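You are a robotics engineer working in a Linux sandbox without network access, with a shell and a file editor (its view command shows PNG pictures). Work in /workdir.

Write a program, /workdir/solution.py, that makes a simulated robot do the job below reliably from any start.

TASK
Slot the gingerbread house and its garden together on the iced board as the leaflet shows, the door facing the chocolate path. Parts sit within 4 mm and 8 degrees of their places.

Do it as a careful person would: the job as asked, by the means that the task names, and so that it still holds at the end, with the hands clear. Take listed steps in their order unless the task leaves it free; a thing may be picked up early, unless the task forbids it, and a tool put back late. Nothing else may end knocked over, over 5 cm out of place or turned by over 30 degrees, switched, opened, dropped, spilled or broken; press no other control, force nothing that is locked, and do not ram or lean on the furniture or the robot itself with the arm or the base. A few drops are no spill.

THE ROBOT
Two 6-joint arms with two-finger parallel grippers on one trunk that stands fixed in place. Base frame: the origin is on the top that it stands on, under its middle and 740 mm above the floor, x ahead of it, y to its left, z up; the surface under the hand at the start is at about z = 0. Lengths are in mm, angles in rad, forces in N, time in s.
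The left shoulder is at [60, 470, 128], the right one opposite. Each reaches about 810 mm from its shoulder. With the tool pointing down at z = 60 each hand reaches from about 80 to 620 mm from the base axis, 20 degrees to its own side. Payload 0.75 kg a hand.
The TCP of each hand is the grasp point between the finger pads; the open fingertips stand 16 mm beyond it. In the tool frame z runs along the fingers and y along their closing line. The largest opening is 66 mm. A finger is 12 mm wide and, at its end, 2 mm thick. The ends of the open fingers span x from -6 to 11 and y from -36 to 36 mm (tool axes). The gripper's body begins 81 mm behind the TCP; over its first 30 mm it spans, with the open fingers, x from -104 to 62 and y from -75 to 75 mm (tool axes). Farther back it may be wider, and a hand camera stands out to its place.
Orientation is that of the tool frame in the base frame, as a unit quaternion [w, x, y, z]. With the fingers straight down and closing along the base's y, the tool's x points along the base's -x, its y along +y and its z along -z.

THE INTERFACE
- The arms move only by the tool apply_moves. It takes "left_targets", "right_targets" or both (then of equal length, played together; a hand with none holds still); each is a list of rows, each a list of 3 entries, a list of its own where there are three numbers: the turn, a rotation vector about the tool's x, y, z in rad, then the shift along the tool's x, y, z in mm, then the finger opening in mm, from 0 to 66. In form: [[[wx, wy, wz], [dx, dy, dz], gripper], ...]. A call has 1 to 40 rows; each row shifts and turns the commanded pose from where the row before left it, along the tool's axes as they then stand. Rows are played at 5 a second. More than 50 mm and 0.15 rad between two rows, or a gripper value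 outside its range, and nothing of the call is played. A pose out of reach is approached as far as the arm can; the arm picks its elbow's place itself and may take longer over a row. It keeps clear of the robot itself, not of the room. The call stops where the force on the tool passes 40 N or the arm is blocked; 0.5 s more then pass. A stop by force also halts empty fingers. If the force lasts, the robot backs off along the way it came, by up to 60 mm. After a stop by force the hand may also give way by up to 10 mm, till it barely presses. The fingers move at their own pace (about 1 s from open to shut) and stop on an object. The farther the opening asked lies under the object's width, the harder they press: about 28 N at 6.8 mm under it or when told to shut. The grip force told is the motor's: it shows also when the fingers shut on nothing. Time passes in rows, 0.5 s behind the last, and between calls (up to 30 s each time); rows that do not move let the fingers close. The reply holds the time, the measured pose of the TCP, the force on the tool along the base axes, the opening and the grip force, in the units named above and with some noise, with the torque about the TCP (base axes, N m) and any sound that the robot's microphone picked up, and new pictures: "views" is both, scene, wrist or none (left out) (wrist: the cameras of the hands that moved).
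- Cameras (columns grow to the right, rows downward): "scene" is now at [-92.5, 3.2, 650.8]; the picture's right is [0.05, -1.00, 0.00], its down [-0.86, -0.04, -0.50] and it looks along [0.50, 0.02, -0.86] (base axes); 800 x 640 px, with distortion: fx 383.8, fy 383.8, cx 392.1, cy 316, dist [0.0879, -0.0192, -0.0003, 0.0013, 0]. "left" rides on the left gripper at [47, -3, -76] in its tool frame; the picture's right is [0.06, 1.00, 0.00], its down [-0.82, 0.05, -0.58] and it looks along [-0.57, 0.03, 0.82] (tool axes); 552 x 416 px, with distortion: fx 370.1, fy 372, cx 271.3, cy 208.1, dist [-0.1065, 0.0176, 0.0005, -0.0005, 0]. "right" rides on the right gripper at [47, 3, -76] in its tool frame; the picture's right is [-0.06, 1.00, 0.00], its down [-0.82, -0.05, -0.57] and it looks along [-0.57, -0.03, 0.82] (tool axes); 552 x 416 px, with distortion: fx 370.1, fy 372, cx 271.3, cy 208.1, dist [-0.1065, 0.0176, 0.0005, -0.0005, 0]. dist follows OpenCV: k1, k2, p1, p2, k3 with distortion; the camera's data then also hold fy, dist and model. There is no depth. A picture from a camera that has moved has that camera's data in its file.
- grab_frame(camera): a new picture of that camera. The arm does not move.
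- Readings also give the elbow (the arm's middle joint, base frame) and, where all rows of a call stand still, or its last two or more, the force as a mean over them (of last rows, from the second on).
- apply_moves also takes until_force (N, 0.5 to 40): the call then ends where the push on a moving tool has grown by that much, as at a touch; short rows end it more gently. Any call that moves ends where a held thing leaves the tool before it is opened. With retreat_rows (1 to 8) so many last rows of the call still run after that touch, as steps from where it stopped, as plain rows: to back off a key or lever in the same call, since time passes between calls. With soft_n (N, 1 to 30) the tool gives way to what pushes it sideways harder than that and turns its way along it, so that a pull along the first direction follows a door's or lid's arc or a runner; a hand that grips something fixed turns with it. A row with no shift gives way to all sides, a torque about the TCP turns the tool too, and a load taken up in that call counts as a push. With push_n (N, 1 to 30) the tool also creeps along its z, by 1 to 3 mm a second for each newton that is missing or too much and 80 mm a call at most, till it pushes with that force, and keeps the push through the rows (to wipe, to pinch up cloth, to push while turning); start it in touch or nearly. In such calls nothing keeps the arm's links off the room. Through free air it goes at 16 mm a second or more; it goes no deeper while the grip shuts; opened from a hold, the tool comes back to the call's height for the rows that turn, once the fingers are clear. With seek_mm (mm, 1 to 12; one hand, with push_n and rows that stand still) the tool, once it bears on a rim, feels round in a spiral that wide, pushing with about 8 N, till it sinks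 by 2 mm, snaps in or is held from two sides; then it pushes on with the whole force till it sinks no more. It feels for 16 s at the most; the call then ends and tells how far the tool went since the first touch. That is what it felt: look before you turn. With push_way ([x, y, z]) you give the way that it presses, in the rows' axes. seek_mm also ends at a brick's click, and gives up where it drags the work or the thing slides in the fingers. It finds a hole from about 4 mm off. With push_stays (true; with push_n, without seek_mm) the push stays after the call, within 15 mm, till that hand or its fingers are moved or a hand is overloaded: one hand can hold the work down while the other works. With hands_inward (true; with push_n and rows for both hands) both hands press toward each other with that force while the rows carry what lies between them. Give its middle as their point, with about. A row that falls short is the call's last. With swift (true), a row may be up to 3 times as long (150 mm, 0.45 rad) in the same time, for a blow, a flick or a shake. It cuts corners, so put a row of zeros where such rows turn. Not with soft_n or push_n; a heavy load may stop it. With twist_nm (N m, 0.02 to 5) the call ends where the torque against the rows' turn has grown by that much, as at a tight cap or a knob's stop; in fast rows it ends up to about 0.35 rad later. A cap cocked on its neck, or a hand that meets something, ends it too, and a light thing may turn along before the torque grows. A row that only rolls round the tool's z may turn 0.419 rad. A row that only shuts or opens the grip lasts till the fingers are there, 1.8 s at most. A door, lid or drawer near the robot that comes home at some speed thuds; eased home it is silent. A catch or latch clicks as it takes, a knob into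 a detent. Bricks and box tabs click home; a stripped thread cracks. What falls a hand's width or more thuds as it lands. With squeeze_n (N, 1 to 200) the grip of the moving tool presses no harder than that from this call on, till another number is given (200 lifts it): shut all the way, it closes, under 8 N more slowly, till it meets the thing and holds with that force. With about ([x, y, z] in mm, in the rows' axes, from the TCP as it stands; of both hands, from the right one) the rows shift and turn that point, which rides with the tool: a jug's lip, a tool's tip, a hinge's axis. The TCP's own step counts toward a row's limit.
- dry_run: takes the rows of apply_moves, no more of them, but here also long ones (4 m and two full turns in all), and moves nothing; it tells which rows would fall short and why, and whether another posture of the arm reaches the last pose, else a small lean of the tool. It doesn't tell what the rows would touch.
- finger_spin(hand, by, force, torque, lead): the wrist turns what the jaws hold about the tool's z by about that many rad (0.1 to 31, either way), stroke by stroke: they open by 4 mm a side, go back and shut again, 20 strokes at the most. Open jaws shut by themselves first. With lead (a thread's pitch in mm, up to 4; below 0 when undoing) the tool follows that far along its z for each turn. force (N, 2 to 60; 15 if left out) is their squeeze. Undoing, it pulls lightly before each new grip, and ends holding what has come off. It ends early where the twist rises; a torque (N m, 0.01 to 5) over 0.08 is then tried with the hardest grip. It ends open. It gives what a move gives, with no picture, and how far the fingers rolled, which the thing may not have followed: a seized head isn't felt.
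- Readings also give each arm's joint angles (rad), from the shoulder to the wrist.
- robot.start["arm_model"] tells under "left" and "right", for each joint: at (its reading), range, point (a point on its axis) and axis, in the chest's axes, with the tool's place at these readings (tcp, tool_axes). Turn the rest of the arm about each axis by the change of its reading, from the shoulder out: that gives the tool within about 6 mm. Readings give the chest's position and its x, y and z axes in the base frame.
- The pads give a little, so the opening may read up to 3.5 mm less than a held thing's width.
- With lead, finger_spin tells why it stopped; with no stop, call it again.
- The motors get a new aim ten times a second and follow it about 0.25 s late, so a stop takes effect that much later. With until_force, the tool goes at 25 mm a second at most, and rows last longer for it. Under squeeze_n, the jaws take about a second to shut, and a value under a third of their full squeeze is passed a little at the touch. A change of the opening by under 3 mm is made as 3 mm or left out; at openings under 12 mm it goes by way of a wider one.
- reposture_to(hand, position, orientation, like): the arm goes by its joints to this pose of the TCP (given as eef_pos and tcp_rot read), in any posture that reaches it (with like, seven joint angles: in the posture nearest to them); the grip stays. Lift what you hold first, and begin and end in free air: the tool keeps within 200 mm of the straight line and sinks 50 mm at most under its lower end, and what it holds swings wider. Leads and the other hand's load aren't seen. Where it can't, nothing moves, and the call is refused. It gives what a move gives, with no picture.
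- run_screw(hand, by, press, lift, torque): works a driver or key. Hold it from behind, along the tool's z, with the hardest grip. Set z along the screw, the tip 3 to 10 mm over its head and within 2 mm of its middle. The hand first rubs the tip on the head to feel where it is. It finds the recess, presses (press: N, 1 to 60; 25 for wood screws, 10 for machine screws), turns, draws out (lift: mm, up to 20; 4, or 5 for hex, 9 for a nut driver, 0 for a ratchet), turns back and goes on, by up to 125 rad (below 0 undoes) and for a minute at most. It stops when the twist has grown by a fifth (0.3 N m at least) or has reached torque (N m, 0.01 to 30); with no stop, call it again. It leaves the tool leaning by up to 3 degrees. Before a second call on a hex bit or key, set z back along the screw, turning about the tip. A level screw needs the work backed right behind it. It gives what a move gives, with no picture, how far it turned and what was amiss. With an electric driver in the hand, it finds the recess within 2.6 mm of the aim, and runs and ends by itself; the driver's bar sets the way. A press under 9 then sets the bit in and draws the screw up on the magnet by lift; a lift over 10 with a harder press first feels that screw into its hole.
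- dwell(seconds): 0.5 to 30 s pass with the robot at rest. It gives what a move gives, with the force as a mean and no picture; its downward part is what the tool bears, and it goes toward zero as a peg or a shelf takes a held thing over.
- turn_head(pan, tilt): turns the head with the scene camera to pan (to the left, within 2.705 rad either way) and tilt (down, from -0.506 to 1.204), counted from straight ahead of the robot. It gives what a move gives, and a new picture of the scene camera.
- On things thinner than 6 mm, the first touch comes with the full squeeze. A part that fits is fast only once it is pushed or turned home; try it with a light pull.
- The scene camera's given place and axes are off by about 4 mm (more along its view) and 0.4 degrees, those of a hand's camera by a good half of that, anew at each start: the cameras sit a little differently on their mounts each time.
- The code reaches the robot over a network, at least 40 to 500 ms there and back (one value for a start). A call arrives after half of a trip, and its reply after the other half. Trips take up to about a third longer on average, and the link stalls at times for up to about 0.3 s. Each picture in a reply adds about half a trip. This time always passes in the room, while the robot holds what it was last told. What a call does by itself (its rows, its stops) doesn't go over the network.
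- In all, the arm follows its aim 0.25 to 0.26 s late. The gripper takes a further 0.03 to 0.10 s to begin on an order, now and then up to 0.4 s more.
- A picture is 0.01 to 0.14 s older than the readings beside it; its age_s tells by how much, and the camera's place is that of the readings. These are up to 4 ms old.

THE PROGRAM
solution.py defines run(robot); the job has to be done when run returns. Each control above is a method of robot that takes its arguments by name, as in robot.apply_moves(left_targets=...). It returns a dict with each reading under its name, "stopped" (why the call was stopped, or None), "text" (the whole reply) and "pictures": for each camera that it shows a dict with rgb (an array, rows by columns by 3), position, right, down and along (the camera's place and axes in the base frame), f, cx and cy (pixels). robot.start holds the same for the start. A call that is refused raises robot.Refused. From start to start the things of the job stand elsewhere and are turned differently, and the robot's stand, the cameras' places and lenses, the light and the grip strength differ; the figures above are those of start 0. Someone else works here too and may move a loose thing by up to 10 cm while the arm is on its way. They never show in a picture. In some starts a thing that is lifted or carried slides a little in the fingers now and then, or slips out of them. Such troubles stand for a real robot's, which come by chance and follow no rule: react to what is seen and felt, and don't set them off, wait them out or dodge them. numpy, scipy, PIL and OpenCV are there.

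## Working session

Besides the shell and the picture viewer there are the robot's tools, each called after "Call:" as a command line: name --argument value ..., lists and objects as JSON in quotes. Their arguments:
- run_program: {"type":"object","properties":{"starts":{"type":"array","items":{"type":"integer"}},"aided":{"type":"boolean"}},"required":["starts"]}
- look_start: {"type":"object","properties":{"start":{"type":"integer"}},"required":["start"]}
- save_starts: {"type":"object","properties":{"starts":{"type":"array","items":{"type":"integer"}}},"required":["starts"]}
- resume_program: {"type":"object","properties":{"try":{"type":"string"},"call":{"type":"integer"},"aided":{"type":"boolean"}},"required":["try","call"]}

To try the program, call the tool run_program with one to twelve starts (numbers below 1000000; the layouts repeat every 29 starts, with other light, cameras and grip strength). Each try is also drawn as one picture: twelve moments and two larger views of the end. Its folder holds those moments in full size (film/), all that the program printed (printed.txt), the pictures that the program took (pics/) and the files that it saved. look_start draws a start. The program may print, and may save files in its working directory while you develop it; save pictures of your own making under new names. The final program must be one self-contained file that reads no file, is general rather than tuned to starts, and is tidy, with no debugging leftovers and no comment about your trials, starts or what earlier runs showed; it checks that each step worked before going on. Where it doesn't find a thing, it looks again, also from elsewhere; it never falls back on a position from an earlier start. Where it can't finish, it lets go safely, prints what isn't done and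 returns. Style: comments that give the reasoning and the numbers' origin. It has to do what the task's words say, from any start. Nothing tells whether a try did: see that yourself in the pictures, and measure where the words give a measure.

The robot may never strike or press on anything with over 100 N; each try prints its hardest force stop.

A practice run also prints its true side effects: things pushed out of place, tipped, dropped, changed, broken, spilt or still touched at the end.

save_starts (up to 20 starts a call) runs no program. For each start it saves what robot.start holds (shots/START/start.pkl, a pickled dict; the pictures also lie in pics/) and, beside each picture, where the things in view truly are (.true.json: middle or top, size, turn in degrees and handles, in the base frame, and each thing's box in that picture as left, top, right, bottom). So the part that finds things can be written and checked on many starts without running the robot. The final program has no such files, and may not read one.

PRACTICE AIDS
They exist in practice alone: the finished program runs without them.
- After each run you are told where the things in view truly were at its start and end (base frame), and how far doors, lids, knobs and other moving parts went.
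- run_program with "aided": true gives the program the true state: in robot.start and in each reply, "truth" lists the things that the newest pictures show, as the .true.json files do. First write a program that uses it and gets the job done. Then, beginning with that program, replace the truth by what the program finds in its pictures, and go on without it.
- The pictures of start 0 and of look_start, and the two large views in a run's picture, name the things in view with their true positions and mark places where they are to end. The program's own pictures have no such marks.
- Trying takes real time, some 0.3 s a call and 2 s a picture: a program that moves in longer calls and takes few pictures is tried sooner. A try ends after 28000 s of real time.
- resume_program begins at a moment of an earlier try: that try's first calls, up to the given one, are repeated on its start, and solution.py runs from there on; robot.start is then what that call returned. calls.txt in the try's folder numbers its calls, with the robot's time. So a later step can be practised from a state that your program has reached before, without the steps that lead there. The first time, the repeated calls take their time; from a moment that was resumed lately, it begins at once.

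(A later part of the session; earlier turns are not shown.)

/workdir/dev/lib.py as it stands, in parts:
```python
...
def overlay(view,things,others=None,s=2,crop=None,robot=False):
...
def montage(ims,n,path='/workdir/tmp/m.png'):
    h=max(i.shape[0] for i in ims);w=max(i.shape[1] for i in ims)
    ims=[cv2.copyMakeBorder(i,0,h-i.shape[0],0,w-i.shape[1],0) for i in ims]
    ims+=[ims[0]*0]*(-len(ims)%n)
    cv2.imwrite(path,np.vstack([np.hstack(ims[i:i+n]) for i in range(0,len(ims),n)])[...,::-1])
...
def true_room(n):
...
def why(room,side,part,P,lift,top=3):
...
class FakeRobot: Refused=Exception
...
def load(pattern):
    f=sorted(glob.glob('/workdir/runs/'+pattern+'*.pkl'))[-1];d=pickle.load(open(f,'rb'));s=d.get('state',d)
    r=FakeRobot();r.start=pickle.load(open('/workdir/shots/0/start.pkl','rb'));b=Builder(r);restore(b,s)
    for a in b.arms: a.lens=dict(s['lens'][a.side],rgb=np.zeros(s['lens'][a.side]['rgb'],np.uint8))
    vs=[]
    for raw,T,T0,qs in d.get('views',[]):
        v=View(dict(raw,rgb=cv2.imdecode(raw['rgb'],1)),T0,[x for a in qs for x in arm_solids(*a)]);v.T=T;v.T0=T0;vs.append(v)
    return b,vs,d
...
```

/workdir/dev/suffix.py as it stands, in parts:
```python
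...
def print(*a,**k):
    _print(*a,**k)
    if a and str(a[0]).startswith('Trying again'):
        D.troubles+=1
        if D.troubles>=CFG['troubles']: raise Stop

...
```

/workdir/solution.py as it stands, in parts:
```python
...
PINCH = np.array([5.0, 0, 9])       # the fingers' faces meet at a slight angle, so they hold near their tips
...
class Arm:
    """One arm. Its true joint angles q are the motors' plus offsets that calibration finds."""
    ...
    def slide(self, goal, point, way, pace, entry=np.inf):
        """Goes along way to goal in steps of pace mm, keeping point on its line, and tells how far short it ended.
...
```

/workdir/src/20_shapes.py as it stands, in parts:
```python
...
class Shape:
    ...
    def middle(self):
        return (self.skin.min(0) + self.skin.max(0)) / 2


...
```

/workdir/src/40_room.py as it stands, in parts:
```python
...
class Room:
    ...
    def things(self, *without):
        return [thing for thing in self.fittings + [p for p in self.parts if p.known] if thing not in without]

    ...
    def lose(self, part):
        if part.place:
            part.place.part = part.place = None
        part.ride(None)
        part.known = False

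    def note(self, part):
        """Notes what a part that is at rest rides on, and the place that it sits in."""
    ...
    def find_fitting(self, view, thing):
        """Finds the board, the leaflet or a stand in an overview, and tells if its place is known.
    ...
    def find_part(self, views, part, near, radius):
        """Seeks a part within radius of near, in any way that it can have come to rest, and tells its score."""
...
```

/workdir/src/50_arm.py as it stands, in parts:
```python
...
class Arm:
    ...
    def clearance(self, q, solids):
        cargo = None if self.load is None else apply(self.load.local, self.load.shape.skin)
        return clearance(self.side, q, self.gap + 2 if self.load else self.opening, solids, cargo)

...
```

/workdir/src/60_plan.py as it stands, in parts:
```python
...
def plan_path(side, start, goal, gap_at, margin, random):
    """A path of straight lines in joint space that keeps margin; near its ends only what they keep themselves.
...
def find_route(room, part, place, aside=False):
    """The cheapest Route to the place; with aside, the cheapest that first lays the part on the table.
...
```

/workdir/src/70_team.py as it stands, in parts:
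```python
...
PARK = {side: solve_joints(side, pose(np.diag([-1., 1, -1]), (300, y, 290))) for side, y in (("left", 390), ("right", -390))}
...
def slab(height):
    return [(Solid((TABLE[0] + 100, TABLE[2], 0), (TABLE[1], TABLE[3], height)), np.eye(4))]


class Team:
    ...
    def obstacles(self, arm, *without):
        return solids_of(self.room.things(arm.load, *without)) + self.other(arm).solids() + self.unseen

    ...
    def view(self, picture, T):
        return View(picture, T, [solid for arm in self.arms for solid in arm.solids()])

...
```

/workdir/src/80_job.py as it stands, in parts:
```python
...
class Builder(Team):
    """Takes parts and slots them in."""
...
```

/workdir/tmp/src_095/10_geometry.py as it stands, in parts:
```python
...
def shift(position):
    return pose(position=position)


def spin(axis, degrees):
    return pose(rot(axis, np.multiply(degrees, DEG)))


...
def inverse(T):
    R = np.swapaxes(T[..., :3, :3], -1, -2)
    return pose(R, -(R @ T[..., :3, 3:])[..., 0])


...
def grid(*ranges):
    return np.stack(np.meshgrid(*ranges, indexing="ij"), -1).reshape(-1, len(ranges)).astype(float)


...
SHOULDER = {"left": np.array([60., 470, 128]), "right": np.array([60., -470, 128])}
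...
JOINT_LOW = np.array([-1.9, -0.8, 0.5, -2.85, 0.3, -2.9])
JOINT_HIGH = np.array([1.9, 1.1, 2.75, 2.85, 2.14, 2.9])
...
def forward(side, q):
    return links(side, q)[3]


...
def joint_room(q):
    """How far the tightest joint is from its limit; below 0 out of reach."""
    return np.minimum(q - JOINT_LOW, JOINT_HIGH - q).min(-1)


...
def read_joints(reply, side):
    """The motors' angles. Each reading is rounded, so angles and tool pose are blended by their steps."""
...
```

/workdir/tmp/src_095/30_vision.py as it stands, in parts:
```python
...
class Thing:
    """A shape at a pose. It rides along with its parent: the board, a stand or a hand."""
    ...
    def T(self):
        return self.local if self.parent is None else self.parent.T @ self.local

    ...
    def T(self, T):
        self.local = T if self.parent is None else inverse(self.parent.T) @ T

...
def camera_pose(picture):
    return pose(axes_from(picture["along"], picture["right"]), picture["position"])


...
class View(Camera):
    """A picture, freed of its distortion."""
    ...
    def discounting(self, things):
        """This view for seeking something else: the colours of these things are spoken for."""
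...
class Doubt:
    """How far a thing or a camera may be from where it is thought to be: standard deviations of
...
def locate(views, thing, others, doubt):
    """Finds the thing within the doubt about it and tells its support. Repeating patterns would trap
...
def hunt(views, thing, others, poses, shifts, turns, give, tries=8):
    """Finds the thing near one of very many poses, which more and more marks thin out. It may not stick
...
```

View /workdir/tmp/m.png

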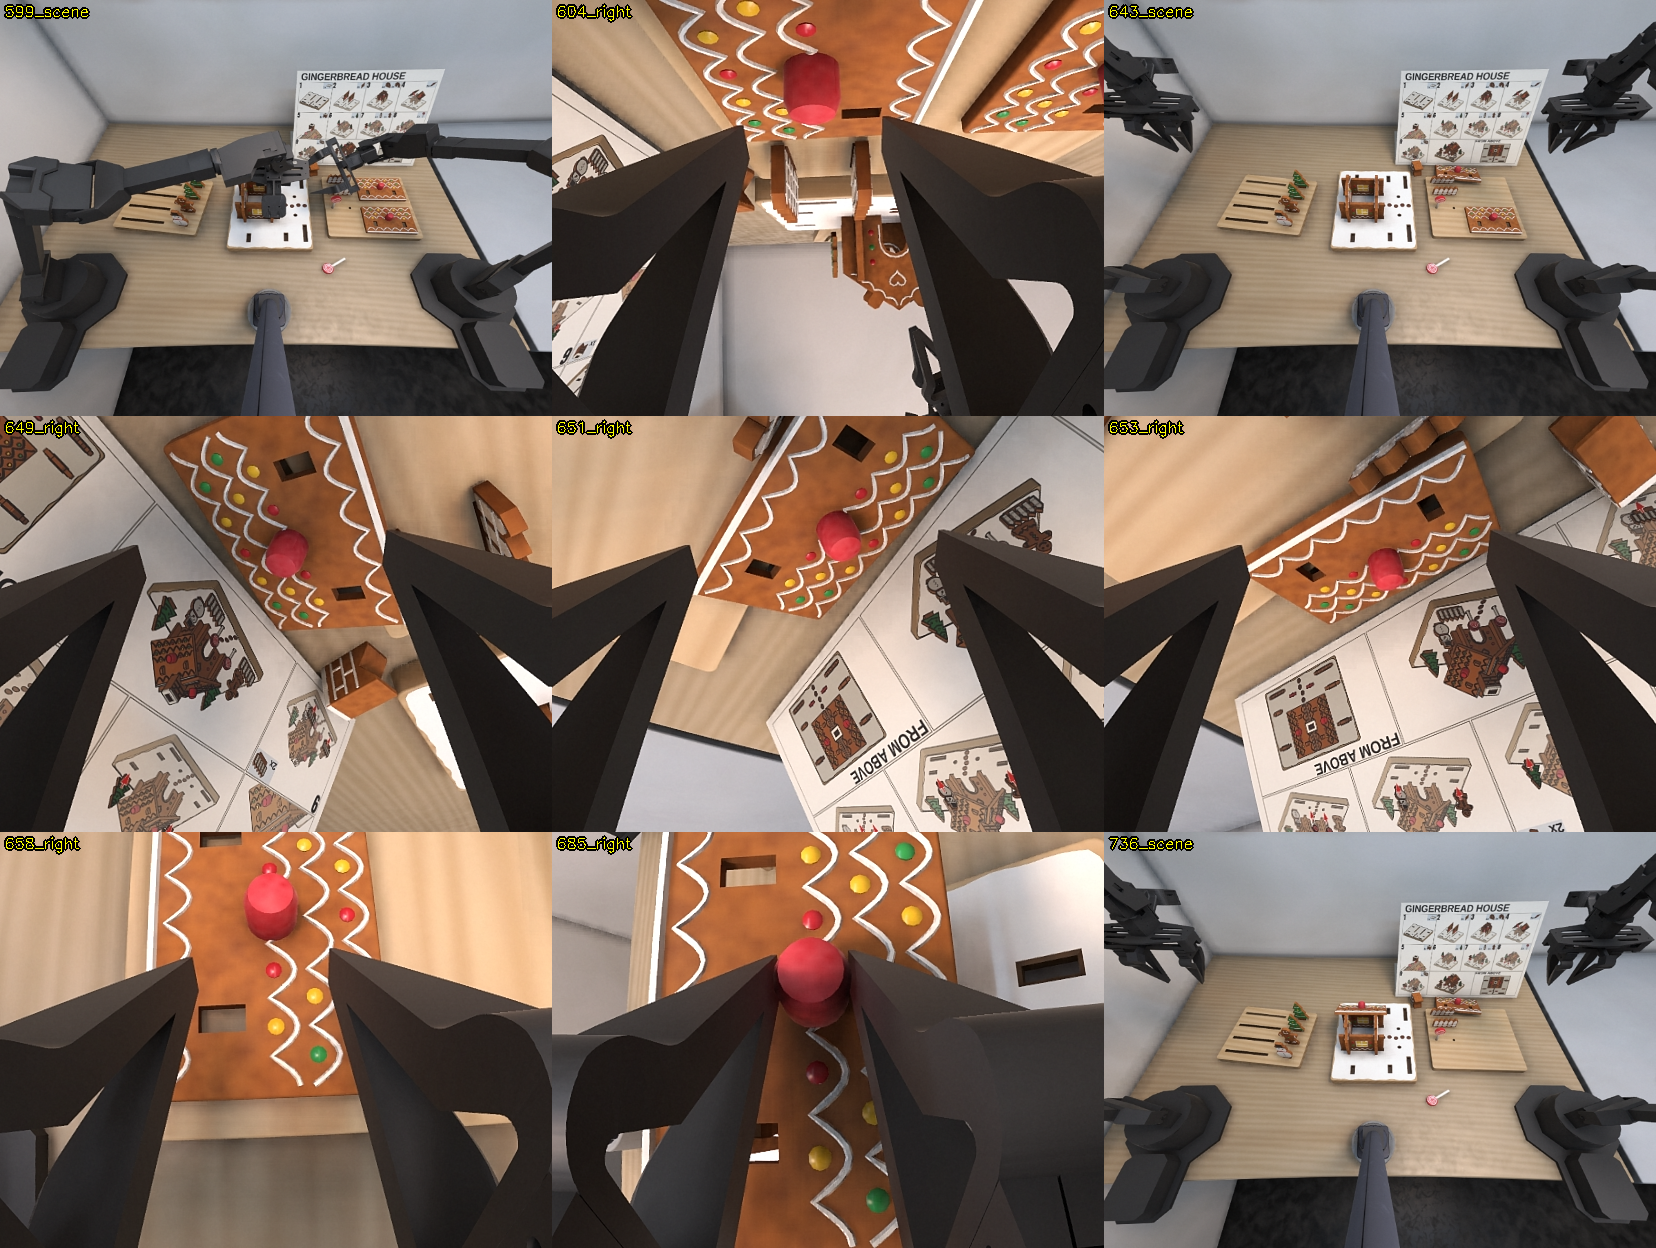

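```bash
cd /workdir && cat > tmp/r210.py <<'E'
from lib import *
room=true_room(7)
def pic(k):
    j=json.load(open(f'runs/098_start210/pics/{k}.json'));p=dict(j,rgb=cv2.imread(f'runs/098_start210/pics/{k}.png')[...,::-1].copy())
    return View(p,camera_pose(p),[])
for pl,p in zip(room.places[:4],room.parts[:4]): p.T=room.board.T@pl.T;room.note(p)
part=room.parts[11];room.lose(part)
v=pic('643_scene');seen=Thing('board',room.board.shape,room.board.T)
print(locate([v],seen,room.things(room.board),Doubt(seen,v.T,4,.4)));v.T=room.board.T@inverse(seen.T)@v.T
print(room.find_part([v],part,np.array([460,-250,0]),50),part.middle(),part.T)
room.note(part)
print([ (p.name,p.middle()) for p in room.parts[8:]],room.leaflet.T)
for side in SHOULDER: why(room,side,part,part.T,28*Z,5)
t=time.time();r=find_route(room,part,room.places[5]);print(r.cost,r.side,time.time()-t)
pickle.dump(part.T,open('tmp/roofT.pkl','wb'))
montage([overlay(v,[part,room.leaflet],room.things(),3,(part.middle(),700,500))],1)
E
./py tmp/r210.py; grep -n "def leaflet_shape" -A22 src/20_shapes.py; grep -n "def roof_shape" -A25 src/20_shapes.py
```

```text
0.9495745770484407
0.5048065451149033 [ 448.7  -280.47   11.32] [[  -0.7     0.2    -0.68  490.46]
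 [   0.18    0.98    0.1  -290.41]
 [   0.69   -0.05   -0.72  -10.33]
 [   0.      0.      0.      1.  ]]
[('fence', array([ 365., -197.,   33.])), ('fence', array([ 415., -197.,   33.])), ('roof panel', array([ 265., -325.,   32.])), ('roof panel', array([ 448.7 , -280.47,   11.32])), ('chimney', array([ 483., -150.,   19.])), ('lollipop', array([ 310., -169.,   45.])), ('lollipop', array([ 268., -135.,   11.]))] [[  -0.02    1.      0.    505.  ]
 [  -1.     -0.02    0.   -293.  ]
 [   0.      0.      1.      0.  ]
 [   0.      0.      0.      1.  ]]
      right [76.  0.  4.] w8 z[-1.   0.1 -0. ] x[ 0.1  1.  -0. ] b36 c3.4 gaps [ 9.5 21.7 27.6] tray room [0.27 0.17 0.1 ] [ 0.7  0.1  2.2 -1.3  0.6 -2.8]
      right [76.  0.  4.] w8 z[-1.   0.2 -0. ] x[ 0.2  1.  -0. ] b36 c3.4 gaps [ 8.5 20.6 31.6] roof panel room [0.18 0.23 0.17] [ 0.7  0.1  2.3 -1.4  0.5 -2.7]
      right [76.  0.  4.] w8 z[-1.   0.3 -0. ] x[-0.3 -1.   0. ] b36 c3.4 gaps [ 8.5 21.5 30.1] roof panel room [0.12 0.16 0.12] [ 0.7  0.1  2.3 -1.5  0.4  0.5]
      right [76.  0.  4.] w8 z[-1.   0.3 -0. ] x[ 0.3  1.  -0. ] b36 c3.4 gaps [ 7.4 16.9 33.3] roof panel room [0.11 0.14 0.1 ] [ 0.7  0.   2.3 -1.5  0.4 -2.6]
      right [76.  0.  4.] w8 z[-1.   0.2 -0. ] x[-0.2 -1.   0. ] b36 c3.4 gaps [ 4.8 22.6 27.2] tray room [0.2  0.25 0.21] [ 0.7  0.2  2.3 -1.5  0.5  0.6]
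inf None 0.8226327896118164
305:def leaflet_shape():
306-    """An A3 tent card that leans back by 30 degrees, with its title and its plan view printed dark."""
307-    shape = Shape().block((-210, 0, 0), (210, 297, 257), side=[np.array([(0, 0), (297, 0), (148.5, 257)])])
308-    shape.frame = spin(X, -30)
309-    shape.paint(closed(rectangle(-210, 210, 0, 297)), WHITE, [-0.1])
310-    for patch in ((-197, 103, 274, 294), (81, 167, 11, 80), (101, 147, 35, 75)):
311-        shape.paint(closed(rectangle(*patch))[::-1], WHITE, [-0.1])
312-    return shape
313-
314-
210:def roof_shape():
211-    """Its origin is under the middle of the ridge edge; x runs down the slope and z out of it."""
212-    shape = Shape(FLAT).plate(rectangle(0, 92, -70, 70), -8, 0,
213-                              holes=[rectangle(21, 39.3, y - 4.9, y + 4.9) for y in (-40, 40)])
214-    shape.plate(circle(50, 0, 10), -21, -8, RED).plate(circle(50, 0, 7.6), -28, -26, RED)
215-    y = np.arange(-66.6, 66.7, 1.11)
216-    for cusp, crest, phase in ((7, 17.5, 0), (48.5, 58.3, 11.1), (63, 73.3, 0), (78.3, 88.3, 11.1)):
217-        row = np.column_stack([cusp + (crest - cusp) * np.abs(np.sin(np.pi * (y - phase) / 22.2)), y])
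218-        shape.icing(row, depths=[-8.4])
219-    return shape.icing([(1.8, -68), (1.8, 68)], 2.0, [-8.4])
220-
221-
222-def chimney_shape():
223-    shape = Shape().plate(mirrored([(0, 10.5), (15.2, 0), (19, 0), (19, 41.5)]), -14, 14)
224-    for z in (15.7, 25.7, 35.7):
225-        shape.icing([(-17, z), (17, z)], 1.0, (-14.2, 14.2))
226-    shape.frame = FLAT
227-    shape.plate(rectangle(-19, 19, -14, 14), -46, -41.5, WHITE)
228-    return shape.paint(closed(rectangle(-11, 11, -7, 7))[::-1], WHITE, [-46])
229-
230-
231-def tree_shape():
232-    tiers = [(25, 20.3), (12.7, 44.3), (20, 44.3), (9, 66.3), (14.3, 66.3), (0, 95)]
233-    shape = Shape().plate(mirrored([(12, 0), (12, 20.3)], tiers))
234-    shape.paint(closed(mirrored([(23.4, 21.3), (11.1, 45.3), (18.4, 45.3), (7.4, 67.3), (12.7, 67.3), (0, 92.8)])), GREEN)
235-    return shape.icing([(-14.7, 31.7), (0, 27.7), (14.7, 31.7)]).icing([(-10.7, 54.7), (0, 50.7), (10.7, 54.7)])
```

```bash
cd /workdir && cat > tmp/r210.py <<'E'
from lib import *
room=true_room(7)
def pic(k):
    j=json.load(open(f'runs/098_start210/pics/{k}.json'));p=dict(j,rgb=cv2.imread(f'runs/098_start210/pics/{k}.png')[...,::-1].copy())
    return View(p,camera_pose(p),[])
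for pl,p in zip(room.places[:4],room.parts[:4]): p.T=room.board.T@pl.T;room.note(p)
part=room.parts[11];room.lose(part)
v=pic('643_scene');seen=Thing('board',room.board.shape,room.board.T)
print(locate([v],seen,room.things(room.board),Doubt(seen,v.T,4,.4)));v.T=room.board.T@inverse(seen.T)@v.T
poses=(shift(grid(np.arange(400,450,4),np.arange(-290,-220,4),np.arange(10,60,4)))[:,None,None]@spin(Z,np.arange(-20,21,5))[:,None]@spin(Y,np.arange(0,50,6))).reshape(-1,4,4)
print(hunt([v.discounting(room.things(part))],part,room.things(part),poses,2.5,6,11),part.middle(),part.T)
room.note(part)
for side in SHOULDER: why(room,side,part,part.T,28*Z,8)
t=time.time();r=find_route(room,part,room.places[5]);print(r.cost,r.side,time.time()-t)
pickle.dump(part.T,open('tmp/roofT.pkl','wb'))
montage([overlay(v,[part,room.leaflet],room.things(),3,(part.middle(),700,500))],1)
E
./py tmp/r210.py
```

```text
0.9495745770484407
0.5621334030502465 [ 456.42 -281.96   32.64] [[   0.7     0.19    0.69  414.64]
 [  -0.17    0.98   -0.1  -272.68]
 [  -0.69   -0.04    0.72   54.55]
 [   0.      0.      0.      1.  ]]
      right [50.  0. 20.] w20 z[ 0.7  0.4 -0.5] x[-0.4 -0.2 -0.9] b30 c0.8 gaps [19.3 33.  38.2] tray room [0.3  0.37 0.37] [ 0.3  0.2  2.   0.5  0.6 -0.2]
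      right [50.  0. 20.] w20 z[ 0.9 -0.  -0.5] x[-0.5  0.  -0.9] b30 c0.8 gaps [17.3 34.1 39.7] tray room [0.56 0.64 0.64] [ 0.5  0.3  1.8 -0.3  0.9  0.9]
      right [50.  0. 20.] w20 z[ 0.7 -0.  -0.7] x[ 0.7 -0.   0.7] b30 c0.8 gaps [16.6 40.  40. ] tray room [0.44 0.44 0.43] [ 0.5  0.4  1.6 -0.   1.2 -2.5]
      right [50.  0. 20.] w20 z[ 0.7 -0.4 -0.5] x[-0.4  0.2 -0.9] b30 c0.8 gaps [14.7 34.8 35.7] fence room [0.52 0.54 0.56] [ 0.6  0.6  1.4 -0.5  1.4  1.3]
      right [50.  0. 20.] w20 z[ 0.7 -0.4 -0.5] x[ 0.4 -0.2  0.9] b30 c0.8 gaps [14.3 29.1 33.7] fence room [0.53 0.55 0.57] [ 0.7  0.6  1.5 -0.5  1.4 -1.8]
      right [50.  0. 20.] w20 z[ 0.9 -0.  -0.5] x[ 0.5 -0.   0.9] b30 c0.8 gaps [14.1 30.1 35.9] fence room [0.54 0.62 0.62] [ 0.5  0.3  1.8 -0.3  0.8 -2.2]
      right [50.  0. 20.] w20 z[ 0.4  0.7 -0.5] x[0.2 0.4 0.9] b30 c0.8 gaps [12.6 25.5 26.6] leaflet room [0.62 0.68 0.66] [0.1 0.4 2.  1.1 0.9 2. ]
      right [16.  0.  4.] w8 z[ 1.   0.3 -0. ] x[ 0.3 -1.   0. ] b36 c3.4 gaps [13.  23.2 34.6] roof panel room [0.11 0.15 0.11] [ 0.7  0.1  2.3 -1.7  0.4  0.7]
3.203794638868214 right 0.3917829990386963
```

View /workdir/tmp/m.png

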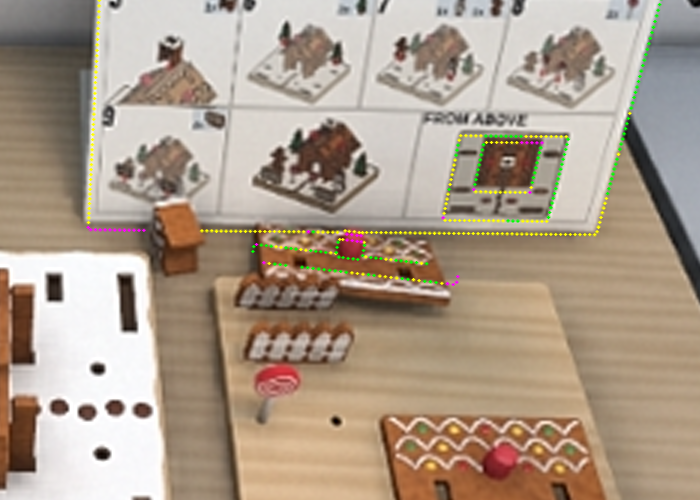

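```bash
cd /workdir && awk '$1<330' runs/098_start210/calls.txt | awk '{printf "%s:%s:%s ", $1,$2,substr($4,1,2)}' | cut -c1-7000; echo; ls runs/098_start210/pics | grep png | sed 's/.png//' | sort -n | awk -F_ '$1<330' | tr '\n' ' '; grep -l "blocked" runs/0[5-9]*/printed.txt; grep -h -B3 -A3 "blocked" runs/0[7-9][0-7]*/printed.txt | cut -c1-250 | head -40
```

```text
1:0.9:re 2:1.8:re 3:8.9:ap 4:10.1:re 5:11.0:re 6:11.9:re 7:20.3:ap 8:21.5:re 9:22.4:re 10:23.3:re 11:27.5:ap 12:29.9:ap 13:31.1:tu 14:41.2:ap 15:42.0:ap 16:50.0:ap 17:50.9:ap 18:54.8:ap 19:55.7:ap 20:59.8:ap 21:60.7:ap 22:68.2:ap 23:69.0:ap 24:72.2:ap 25:73.0:ap 26:77.0:ap 27:83.5:ap 28:84.3:ap 29:92.1:ap 30:92.9:ap 31:100.2:ap 32:101.2:ap 33:110.0:ap 34:110.8:ap 35:118.6:ap 36:119.4:ap 37:124.4:ap 38:125.2:ap 39:130.1:ap 40:131.2:tu 41:132.5:tu 42:136.4:ap 43:137.2:ap 44:143.5:ap 45:144.4:ap 46:148.5:ap 47:149.4:ap 48:154.9:ap 49:155.8:ap 50:166.5:ap 51:167.3:ap 52:175.1:ap 53:175.9:ap 54:187.2:ap 55:188.0:ap 56:190.9:ap 57:191.7:ap 58:197.5:ap 59:198.3:ap 60:204.7:ap 61:205.5:ap 62:211.0:ap 63:211.8:ap 64:218.6:ap 65:219.4:ap 66:223.3:ap 67:224.2:ap 68:227.0:tu 69:242.8:ap 70:247.7:ap 71:249.3:dw 72:256.8:ap 73:257.6:re 74:258.5:ap 75:259.3:ap 76:260.1:ap 77:261.0:ap 78:261.8:ap 79:262.6:ap 80:263.5:ap 81:264.3:ap 82:265.2:ap 83:266.1:ap 84:266.9:ap 85:270.1:ap 86:271.0:ap 87:271.8:ap 88:272.7:ap 89:273.5:ap 90:274.3:ap 91:275.2:ap 92:276.0:ap 93:276.9:ap 94:277.7:ap 95:278.6:ap 96:279.4:ap 97:286.0:ap 98:287.2:tu 99:293.1:ap 100:294.0:ap 101:295.6:ap 102:297.2:dw 103:298.1:ap 104:302.0:ap 105:302.9:ap 106:305.6:tu 107:318.7:ap 108:322.9:ap 109:324.6:dw 110:328.2:ap 111:329.1:ap 112:330.0:re 113:330.8:ap 114:331.7:ap 115:332.7:ap 116:333.6:ap 117:334.4:ap 118:335.2:ap 119:336.1:ap 120:336.9:ap 121:337.7:ap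 122:339.1:ap 123:339.9:ap 124:340.7:ap 125:342.1:ap 126:343.8:dw 127:345.1:ap 128:346.7:dw 129:347.7:ap 130:349.4:dw 131:350.2:ap 132:351.8:dw 133:352.7:ap 134:354.3:dw 135:355.2:ap 136:356.8:dw 137:357.6:ap 138:359.3:dw 139:360.5:ap 140:362.1:dw 141:363.1:ap 142:364.8:dw 143:366.1:ap 144:367.8:dw 145:368.6:ap 146:370.2:dw 147:371.4:ap 148:373.0:dw 149:374.3:ap 150:375.9:dw 151:377.2:ap 152:378.9:dw 153:379.7:ap 154:381.3:dw 155:382.7:ap 156:384.3:dw 157:385.6:ap 158:387.3:dw 159:388.1:ap 160:389.7:dw 161:390.6:ap 162:392.2:dw 163:393.5:ap 164:395.2:dw 165:396.3:ap 166:398.0:dw 167:399.4:ap 168:401.0:dw 169:401.9:ap 170:403.5:dw 171:404.5:ap 172:406.2:dw 173:407.0:ap 174:408.6:dw 175:409.9:ap 176:411.6:dw 177:412.6:ap 178:414.2:dw 179:415.1:ap 180:416.7:dw 181:418.1:ap 182:419.7:dw 183:420.8:ap 184:422.4:dw 185:423.2:ap 186:424.8:dw 187:426.2:ap 188:427.8:dw 189:429.3:ap 190:431.0:dw 191:431.8:ap 192:432.6:ap 193:433.5:ap 194:434.3:ap 195:435.2:ap 196:436.0:ap 197:436.9:ap 198:437.7:ap 199:443.4:ap 200:444.3:ap 201:451.6:ap 202:452.4:ap 203:454.9:ap 204:455.8:ap 205:456.9:re 206:457.7:ap 207:458.6:ap 208:459.4:ap 209:460.2:ap 210:461.0:ap 211:461.9:ap 212:462.7:ap 213:463.5:ap 214:464.4:ap 215:465.2:ap 216:468.9:ap 217:469.8:ap 218:470.9:ap 219:471.9:ap 220:473.6:dw 221:474.4:ap 222:475.3:ap 223:476.1:ap 224:476.9:ap 225:477.8:ap 226:478.6:ap 227:479.5:ap 228:480.3:ap 229:481.2:ap 230:482.9:tu 231:490.4:ap 232:495.5:ap 233:496.6:tu 234:498.4:tu 235:501.2:ap 236:504.6:ap 237:506.3:dw 238:510.9:ap 239:511.8:ap 240:512.9:re 241:513.7:ap 242:514.6:ap 243:515.4:ap 244:516.3:ap 245:517.1:ap 246:518.0:ap 247:518.8:ap 248:519.6:ap 249:520.5:ap 250:521.3:ap 251:522.1:ap 252:523.0:ap 253:523.8:ap 254:525.3:ap 255:526.9:dw 256:528.2:ap 257:529.9:dw 258:530.9:ap 259:532.5:dw 260:533.4:ap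 261:535.0:dw 262:536.4:ap 263:538.0:dw 264:539.0:ap 265:540.6:dw 266:541.5:ap 267:543.1:dw 268:544.5:ap 269:546.1:dw 270:547.1:ap 271:548.8:dw 272:549.6:ap 273:551.2:dw 274:552.6:ap 275:554.2:dw 276:555.2:ap 277:556.9:dw 278:557.7:ap 279:558.5:ap 280:559.4:ap 281:560.2:ap 282:561.1:ap 283:561.9:ap 284:562.8:ap 285:571.6:ap 286:572.5:ap 287:578.0:ap 288:578.9:ap 289:580.4:ap 290:582.0:dw 291:582.8:ap 292:590.9:ap 293:591.7:ap 294:593.7:ap 295:594.6:re 296:595.4:ap 297:596.3:ap 298:597.1:ap 299:598.0:ap 300:598.8:ap 301:599.6:ap 302:600.5:ap 303:601.3:ap 304:602.1:ap 305:603.0:ap 306:603.8:ap 307:604.6:ap 308:605.5:ap 309:606.3:ap 310:607.1:ap 311:608.0:ap 312:610.2:ap 313:611.0:ap 314:612.3:ap 315:613.3:ap 316:615.0:dw 317:615.8:ap 318:616.6:ap 319:617.6:ap 320:618.4:ap 321:619.2:ap 322:620.1:ap 323:621.0:ap 324:621.8:ap 325:622.7:ap 326:624.2:tu 327:629.0:ap 328:629.9:ap 329:631.0:re 

000_left 000_right 000_scene 016_scene 019_left 022_left 024_left 027_left 030_left 032_left 037_right 040_right 043_right 046_right 049_right 051_right 054_scene 055_scene 057_right 060_right 062_right 065_right 068_right 070_right 074_right 076_right 079_right 081_right 084_right 086_right 089_right 090_scene 124_scene 129_right 131_right 133_scene 139_right 234_right 236_left 238_left 249_right 252_left 263_right 264_left 265_scene 268_scene 269_scene 274_left 323_left 328_right runs/098_start210/printed.txt
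```

Call:
save_starts --starts '[210]'

```text
shots/210: start.pkl, pics/000_scene.true.json, pics/000_right.true.json, pics/000_left.true.json
```

```bash
cd /workdir && cat > tmp/b210.py <<'E'
from lib import *
r=FakeRobot();r.start=pickle.load(open('/workdir/shots/210/start.pkl','rb'));b=Builder(r)
pic=r.start['pictures']['scene'];print(b.room.find_fitting(b.view(pic,camera_pose(pic)),b.room.leaflet),b.room.leaflet.T[:3,3]);b.unseen=slab(130)
arm=b.arms[0];print(arm.q,arm.T[:3,3],b.arms[1].T[:3,3],PARK['left'],JOINT_LOW,JOINT_HIGH)
solids=b.obstacles(arm)
for share in (1,.6,.33):
    path=plan_path(arm.side,arm.q,PARK['left'],lambda at:arm.clearance(at,solids),share*arm.margin,b.random);print(share,path)
    if path: break
for a,c in zip(path,path[1:]):
    q=np.linspace(a,c,10);T=forward('left',q)
    print(np.c_[q,T[:,:3,3],arm.clearance(q,solids),arm.clearance(q,[]),joint_room(q)])
for n in range(40):
    s=pickle.load(open(f'/workdir/shots/{n}/start.pkl','rb'));print(n,read_joints(s,'left'),s['left_eef_pos'])
montage([pic['rgb']],1)
E
./py tmp/b210.py; cat src/10_geometry.py
```

```text
True [ 510.6  -283.25    0.  ]
[-0.98  0.87  0.2  -0.    2.08 -0.98] [353.28  29.32 218.29] [ 336.41 -248.14  255.97] [-0.32 -0.33  1.7   0.    1.77 -0.32] [-1.9  -0.8   0.5  -2.85  0.3  -2.9 ] [1.9  1.1  2.75 2.85 2.14 2.9 ]
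1 None
0.6 [array([-0.98,  0.87,  0.2 , -0.  ,  2.08, -0.98]), array([-0.32, -0.33,  1.7 ,  0.  ,  1.77, -0.32])]
[[ -0.98   0.87   0.2   -0.     2.08  -0.98 353.28  29.32 218.29  27.82  40.    -0.3 ]
 [ -0.91   0.74   0.36  -0.     2.05  -0.91 374.39  65.54 243.92  40.    40.    -0.14]
 [ -0.84   0.61   0.53  -0.     2.01  -0.84 388.65 105.89 266.14  40.    40.     0.03]
 [ -0.76   0.47   0.7   -0.     1.98  -0.76 395.7  149.01 284.43  40.    40.     0.16]
 [ -0.69   0.34   0.87  -0.     1.94  -0.69 395.43 193.45 298.28  40.    40.     0.2 ]
 [ -0.62   0.2    1.03  -0.     1.91  -0.62 388.04 237.82 307.29  40.    40.     0.23]
 [ -0.54   0.07   1.2   -0.     1.87  -0.54 373.98 280.77 311.16  40.    40.     0.27]
 [ -0.47  -0.06   1.37  -0.     1.84  -0.47 353.97 321.1  309.64  40.    40.     0.3 ]
 [ -0.4   -0.2    1.54  -0.     1.8   -0.4  328.94 357.78 302.6   40.    40.     0.34]
 [ -0.32  -0.33   1.7    0.     1.77  -0.32 300.   390.   290.    40.    40.     0.37]]
0 [-0.96  0.58  0.74  0.    1.83 -0.96] [349.7, 58.6, 218.1]
1 [-0.97  0.65  0.63  0.    1.88 -0.97] [351.5, 48.2, 218.3]
2 [-0.96  0.6   0.72 -0.    1.84 -0.96] [350.5, 55.9, 218.4]
3 [-0.   -0.06  1.5   0.    1.72  0.  ] [396.2, 470.3, 272.1]
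4 [-1.1   0.61  0.69  0.    1.85 -1.1 ] [289.5, 16.3, 218.9]
5 [-1.11  0.67  0.58 -0.    1.9  -1.11] [290.0, 8.0, 218.6]
6 [-0.   -0.07  1.73  0.    1.49  0.  ] [395.6, 469.5, 204.1]
7 [-1.1   0.64  0.64  0.    1.87 -1.1 ] [290.3, 13.4, 219.4]
8 [-0.97  0.7   0.53  0.    1.92 -0.97] [352.5, 41.4, 219.6]
9 [-0.98  0.73  0.48  0.    1.95 -0.98] [352.5, 37.4, 217.8]
10 [ 0.36 -0.29  1.93  0.    1.53  0.36] [309.8, 563.0, 211.5]
11 [-1.1   0.63  0.66 -0.    1.87 -1.1 ] [289.4, 14.2, 218.0]
12 [-0.94  0.5   0.89  0.    1.77 -0.94] [346.6, 74.8, 217.7]
13 [-1.11  0.65  0.63 -0.    1.88 -1.1 ] [290.0, 11.7, 218.0]
14 [ 0.   -0.07  1.73  0.    1.49  0.  ] [395.6, 471.4, 204.4]
15 [-1.06  0.41  0.86 -0.    1.89 -1.06] [281.7, 70.3, 270.1]
16 [-0.   -0.07  1.54  0.    1.67 -0.  ] [396.4, 469.6, 259.4]
17 [-0.97  0.71  0.51  0.    1.93 -0.97] [352.6, 39.6, 218.4]
18 [-1.1   0.62  0.67 -0.    1.86 -1.1 ] [289.3, 15.4, 219.9]
19 [-1.11  0.68  0.57  0.    1.91 -1.11] [290.3, 8.1, 219.3]
20 [-0.96  0.61  0.7   0.    1.85 -0.96] [350.2, 54.3, 218.3]
21 [-1.1   0.6   0.72  0.    1.84 -1.1 ] [289.7, 19.9, 218.7]
22 [-1.11  0.68  0.56  0.    1.91 -1.11] [290.3, 7.0, 218.1]
23 [-1.12  0.75  0.43 -0.    1.97 -1.11] [290.0, -1.0, 218.6]
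24 [-0.97  0.65  0.63  0.    1.88 -0.97] [351.3, 47.6, 217.7]
25 [-1.11  0.68  0.56  0.    1.91 -1.11] [290.0, 7.5, 219.5]
26 [-0.95  0.55  0.79  0.    1.81 -0.95] [348.8, 63.9, 218.5]
27 [-1.1   0.59  0.73  0.    1.84 -1.1 ] [289.3, 21.1, 219.3]
28 [-1.1   0.64  0.64 -0.    1.87 -1.1 ] [290.1, 13.4, 220.1]
29 [-1.12  0.76  0.42  0.    1.97 -1.12] [290.2, -1.4, 217.9]
30 [-0.94  0.51  0.87  0.    1.78 -0.94] [347.1, 73.7, 218.7]
31 [-0.98  0.87  0.21 -0.    2.07 -0.98] [353.1, 28.6, 217.8]
32 [-0.   -0.07  1.73  0.    1.49  0.  ] [395.5, 470.1, 204.2]
33 [-1.1   0.62  0.67 -0.    1.86 -1.1 ] [289.6, 15.2, 218.5]
34 [-1.1   0.63  0.65  0.    1.87 -1.1 ] [289.8, 13.9, 218.7]
35 [-0.98  0.77  0.41  0.    1.98 -0.98] [352.9, 34.2, 217.8]
36 [-1.11  0.68  0.57 -0.    1.9  -1.11] [290.3, 7.9, 219.0]
37 [-0.98  0.76  0.41  0.    1.98 -0.98] [353.4, 35.1, 221.7]
38 [-1.12  0.74  0.47 -0.    1.95 -1.11] [290.0, 0.6, 217.8]
39 [-1.1   0.58  0.75  0.    1.83 -1.1 ] [289.3, 22.4, 218.6]
"""Slots the gingerbread house and its garden together, in the leaflet's order.

Each part is a measured shape whose colour edges are fitted to the pictures. The program
  1. finds the board, the leaflet, the rack and the tray with the head's camera,
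  2. calibrates both arms and their cameras on the board's slots,
  3. looks for the loose parts, and for any that has gone astray,
  4. picks for each part a hand and a grip that suit both where it is and where it goes,
  5. lowers it into its place in small steps, while the other hand's camera measures it,
  6. and measures everything once more at the end.
Whatever goes wrong raises Trouble; the hands then back off, look again and plan anew.
Lengths are in mm, forces in N, and angles in rad unless degrees are named.
"""

import collections
import contextlib
import copy
import functools
import itertools

import cv2
import numpy as np
from scipy.optimize import least_squares
from scipy.sparse.csgraph import dijkstra
from scipy.spatial.transform import Rotation

X, Y, Z = np.eye(3)
DEG = np.pi / 180


class Trouble(Exception):
    """A step did not work; the caller looks again and plans anew."""


class NoWay(Trouble):
    """No path was found, and nothing has moved."""


# --------------------------------------------------------------------------- geometry
# Poses are 4 x 4 matrices. Most helpers also take whole stacks of them.

def rot(axis, angle=1.0):
    v = np.asarray(axis, float) * np.asarray(angle, float)[..., None]
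    return Rotation.from_rotvec(v.reshape(-1, 3)).as_matrix().reshape(v.shape + (3,))


def pose(rotation=np.eye(3), position=(0, 0, 0)):
    T = np.zeros(np.broadcast_shapes(np.shape(rotation)[:-2], np.shape(position)[:-1]) + (4, 4))
    T[..., :3, :3], T[..., :3, 3], T[..., 3, 3] = rotation, position, 1
    return T


def shift(position):
    return pose(position=position)


def spin(axis, degrees):
    return pose(rot(axis, np.multiply(degrees, DEG)))


def level(x, y, z=0, yaw=0):
    """An upright pose; yaw is in degrees."""
    return shift((x, y, z)) @ spin(Z, yaw)


def flattened(T):
    """The pose set level on the table."""
    return level(T[0, 3], T[1, 3], 0, np.arctan2(T[1, 0], T[0, 0]) / DEG)


def twist(step):
    """The pose for a shift step[:3] and a rotation vector step[3:]."""
    return pose(rot(step[..., 3:]), step[..., :3])


def inverse(T):
    R = np.swapaxes(T[..., :3, :3], -1, -2)
    return pose(R, -(R @ T[..., :3, 3:])[..., 0])


def apply(T, points):
    moved = np.atleast_2d(points) @ np.swapaxes(T[..., :3, :3], -1, -2) + T[..., None, :3, 3]
    return moved if np.ndim(points) > 1 else moved[..., 0, :]


def norm(v):
    return np.linalg.norm(v, axis=-1)


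def unit(v):
    return v / (norm(v)[..., None] + 1e-12)


def turn_of(T):
    return Rotation.from_matrix(T[..., :3, :3]).as_rotvec()


def axes_from(z, x):
    """The orientation with its z along z and its x toward x."""
    z = unit(np.asarray(z, float))
    y = unit(np.cross(z, x))
    return np.stack(np.broadcast_arrays(np.cross(y, z), y, z), -1)


def grid(*ranges):
    return np.stack(np.meshgrid(*ranges, indexing="ij"), -1).reshape(-1, len(ranges)).astype(float)


# --------------------------------------------------------------------------- kinematics
# The figures are those of robot.start["arm_model"]. Joint angles are kept in the right
# arm's sense for both arms: waist, shoulder, elbow, forearm roll, wrist pitch, wrist roll.

SHOULDER = {"left": np.array([60., 470, 128]), "right": np.array([60., -470, 128])}
JOINT_SIGN = {"left": np.array([-1, 1, 1, -1, 1, -1]), "right": np.ones(6)}
UPPER_ARM, FOREARM, HAND = np.array([59.55, 0, 300]), 300., 200.
# Well inside the joints' ranges, and away from a straight elbow (0.2)
# and a straight wrist (0), where the robot's own solver would differ.
JOINT_LOW = np.array([-1.9, -0.8, 0.5, -2.85, 0.3, -2.9])
JOINT_HIGH = np.array([1.9, 1.1, 2.75, 2.85, 2.14, 2.9])


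def links(side, q):
    """The frames of the upper arm, the forearm, the wrist and the tool, each with z along the link."""
    q = np.moveaxis(q, -1, 0)
    upper = pose(rot(Z, q[0]) @ rot(Y, q[1]), SHOULDER[side])
    fore = upper @ pose(rot(Y, q[2]) @ rot(Z, q[3]), UPPER_ARM)
    wrist = fore @ pose(rot(Y, q[4]), FOREARM * Z)
    return upper, fore, wrist, wrist @ pose(rot(Z, q[5]), HAND * Z)


def forward(side, q):
    return links(side, q)[3]


def jacobian(side, q):
    upper, fore, wrist, tool = links(side, q)
    axes = np.array([Z, upper[:3, 1], upper[:3, 1], fore[:3, 2], wrist[:3, 1], tool[:3, 2]])
    points = np.array([frame[:3, 3] for frame in (upper, upper, fore, wrist, wrist, wrist)])
    return np.vstack([np.cross(axes, tool[:3, 3] - points).T, axes.T])


def solve_joints(side, T):
    """The elbow-up joint angles for a tool pose; for one that is too far the elbow comes out straight."""
    d = T[..., :3, 3] - HAND * T[..., :3, 2] - SHOULDER[side]
    upper, crook = norm(UPPER_ARM), np.arctan2(UPPER_ARM[0], UPPER_ARM[2])
    bend = np.arccos(np.clip((norm(d) ** 2 - upper ** 2 - FOREARM ** 2) / (2 * upper * FOREARM), -1, 1))
    waist, elbow = np.arctan2(d[..., 1], d[..., 0]), bend + crook
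    shoulder = (np.arctan2(norm(d[..., :2]), d[..., 2]) - crook
                - np.arctan2(FOREARM * np.sin(bend), upper + FOREARM * np.cos(bend)))
    M = rot(Y, -shoulder - elbow) @ rot(Z, -waist) @ T[..., :3, :3]
    return np.stack([waist, shoulder, elbow, np.arctan2(M[..., 1, 2], M[..., 0, 2]),
                     np.arccos(np.clip(M[..., 2, 2], -1, 1)), np.arctan2(M[..., 2, 1], -M[..., 2, 0])], -1)


def joint_room(q):
    """How far the tightest joint is from its limit; below 0 out of reach."""
    return np.minimum(q - JOINT_LOW, JOINT_HIGH - q).min(-1)


def read_tool(reply, side):
    w, x, y, z = reply[side + "_tcp_rot"]
    return pose(Rotation.from_quat([x, y, z, w]).as_matrix(), reply[side + "_eef_pos"])


def read_joints(reply, side):
    """The motors' angles. Each reading is rounded, so angles and tool pose are blended by their steps."""
    q = np.delete(reply[side + "_joint angles"], 2) * JOINT_SIGN[side]
    told, T = read_tool(reply, side), forward(side, q)
    weight = 1 / np.repeat([0.06, 0.0006, 0.0008], [3, 3, 6])
    gap = np.r_[told[:3, 3] - T[:3, 3], turn_of(told @ inverse(T)), np.zeros(6)]
    rows = np.vstack([jacobian(side, q), np.eye(6)])
    return q + np.linalg.lstsq(rows * weight[:, None], gap * weight, rcond=None)[0]
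```

```bash
cd /workdir && cat src/[1-8]*.py > solution.py && cat >> solution.py <<'E'

def run(robot):
    if robot.start['t']==0: raise SystemExit('replay only')
    np.set_printoptions(suppress=True,linewidth=220,precision=1)
    def show(tag,r):
        print(tag,r['t'],'gap',r['left_finger_gap'],'sq',r['left_finger_force'],'f',r['left_ft_force'],'m',r['left_moment'],'p',r['left_eef_pos'],[l for l in r['text'].split('\n') if 'heard' in l or 'sound' in l or 'stop' in l],flush=True)
    show('start',robot.start)
    show('close',robot.apply_moves(left_targets=[[[0,0,0],[0,0,0],0.]],squeeze_n=7.9))
    show('dwell',robot.dwell(seconds=1))
    robot.start['pictures']={'left':pickle.load(open('/workdir/shots/0/start.pkl','rb'))['pictures']['left']}
    both=[];arm=Arm(robot,'left',both);both.append(arm);arm.opening=0.
    show('pic',robot.grab_frame(camera='left'));robot.grab_frame(camera='scene')
    arm.aim=arm.motors+arm.band.mean(0)
    c=arm.call
    def call(control,**k):
        r=c(control,**k);show('lift',r);return r
    arm.call=call
    arm.slide(shift(28*Z)@arm.T,PINCH,Z,7)
    robot.grab_frame(camera='left');robot.grab_frame(camera='scene')
import pickle
E
```

```text
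(no output)
```

Call:
resume_program --try "098_start203" --call 1155

```text
start 203: the program crashed; ended at 1924 s after 3 calls; force stops 0; side effects: gb snowman broken; bit~0/0 is still touched; bit~0/7 is still touched; picture: runs/100_start203/film.png
truly, at the start (base frame, mm): iced house board middle [325.0, 35.0, 13.0], turned -90.0 degrees; gingerbread side wall middle [299.0, 388.0, 54.0], turned -80.0 degrees; door gable middle [348.0, 396.0, 67.0], turned -80.0 degrees; gingerbread roof panel middle [265.0, -363.0, 32.0], turned 7.0 degrees; biscuit tree middle [418.0, 287.0, 56.0], turned -80.0 degrees; biscuit fence middle [399.0, -218.0, 33.0], turned -83.0 degrees; lollipop middle [267.0, -155.0, 5.0], turned 137.0 degrees; gingerbread side wall middle [250.0, 379.0, 54.0], turned -80.0 degrees; window gable middle [397.0, 405.0, 67.0], turned -80.0 degrees; gingerbread roof panel middle [384.0, -349.0, 32.0], turned 7.0 degrees; biscuit tree middle [369.0, 278.0, 56.0], turned -80.0 degrees; biscuit fence middle [349.0, -224.0, 33.0], turned -83.0 degrees; lollipop middle [390.0, -118.0, 31.0], turned 138.0 degrees; gingerbread chimney middle [295.0, -227.0, 41.0], turned -94.0 degrees; gingerbread man middle [319.0, 270.0, 54.0], turned -80.0 degrees; biscuit snowman middle [270.0, 261.0, 54.0], turned -80.0 degrees
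truly, at the end (base frame, mm): iced house board middle [325.0, 35.0, 13.0], turned -90.0 degrees; gingerbread side wall middle [360.0, -10.0, 60.0], turned -180.0 degrees; door gable middle [320.0, 35.0, 85.0], turned 90.0 degrees; gingerbread roof panel middle [361.0, -11.0, 127.0], turned -89.0 degrees; biscuit tree middle [385.0, 152.0, 62.0], turned -91.0 degrees; biscuit fence middle [399.0, -218.0, 33.0], turned -83.0 degrees; lollipop middle [97.0, -148.0, 5.0], turned 120.0 degrees; gingerbread side wall middle [360.0, 80.0, 60.0], turned -180.0 degrees; window gable middle [400.0, 36.0, 85.0], turned -90.0 degrees; gingerbread roof panel middle [361.0, 82.0, 127.0], turned 91.0 degrees; biscuit tree middle [385.0, -81.0, 62.0], turned -90.0 degrees; biscuit fence middle [349.0, -224.0, 33.0], turned -83.0 degrees; lollipop middle [121.0, 2.0, 5.0], turned 89.0 degrees; gingerbread chimney middle [360.0, 35.0, 165.0], turned -89.0 degrees; gingerbread man middle [280.0, 147.0, 60.0], turned -90.0 degrees; biscuit snowman middle [-14656.0, 14044.0, -60694.0], turned -81.0 degrees
start 1920.5 gap 9.2 sq 0.1 f [1.1, -1.4, 0.6] m [0.08, 0.16, 0.04] p [270.4, 259.3, 93.0] []
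close 1922.2 gap 10.2 sq 18.5 f [-0.7, 2.5, -0.3] m [-0.25, -0.08, -0.05] p [270.7, 259.4, 93.2] ['heard: crash']
dwell 1923.9 gap 10.2 sq 18.6 f [-0.4, 1.0, 0.1] m [-0.24, -0.06, -0.01] p [270.8, 259.3, 93.3] []
Traceback (most recent call last):
  File "solution.py", line 2436, in run
    show('pic',robot.grab_frame(camera='left'));robot.grab_frame(camera='scene')
    ~~~~^^^^^^^^^^^^^^^^^^^^^^^^^^^^^^^^^^^^^^^
  File "solution.py", line 2430, in show
    print(tag,r['t'],'gap',r['left_finger_gap'],'sq',r['left_finger_force'],'f',r['left_ft_force'],'m',r['left_moment'],'p',r['left_eef_pos'],[l for l in r['text'].split('\n') if 'heard' in l or 'sound' in l or 'stop' in l],flush=True)
              ~^^^^^
KeyError: 't'
```

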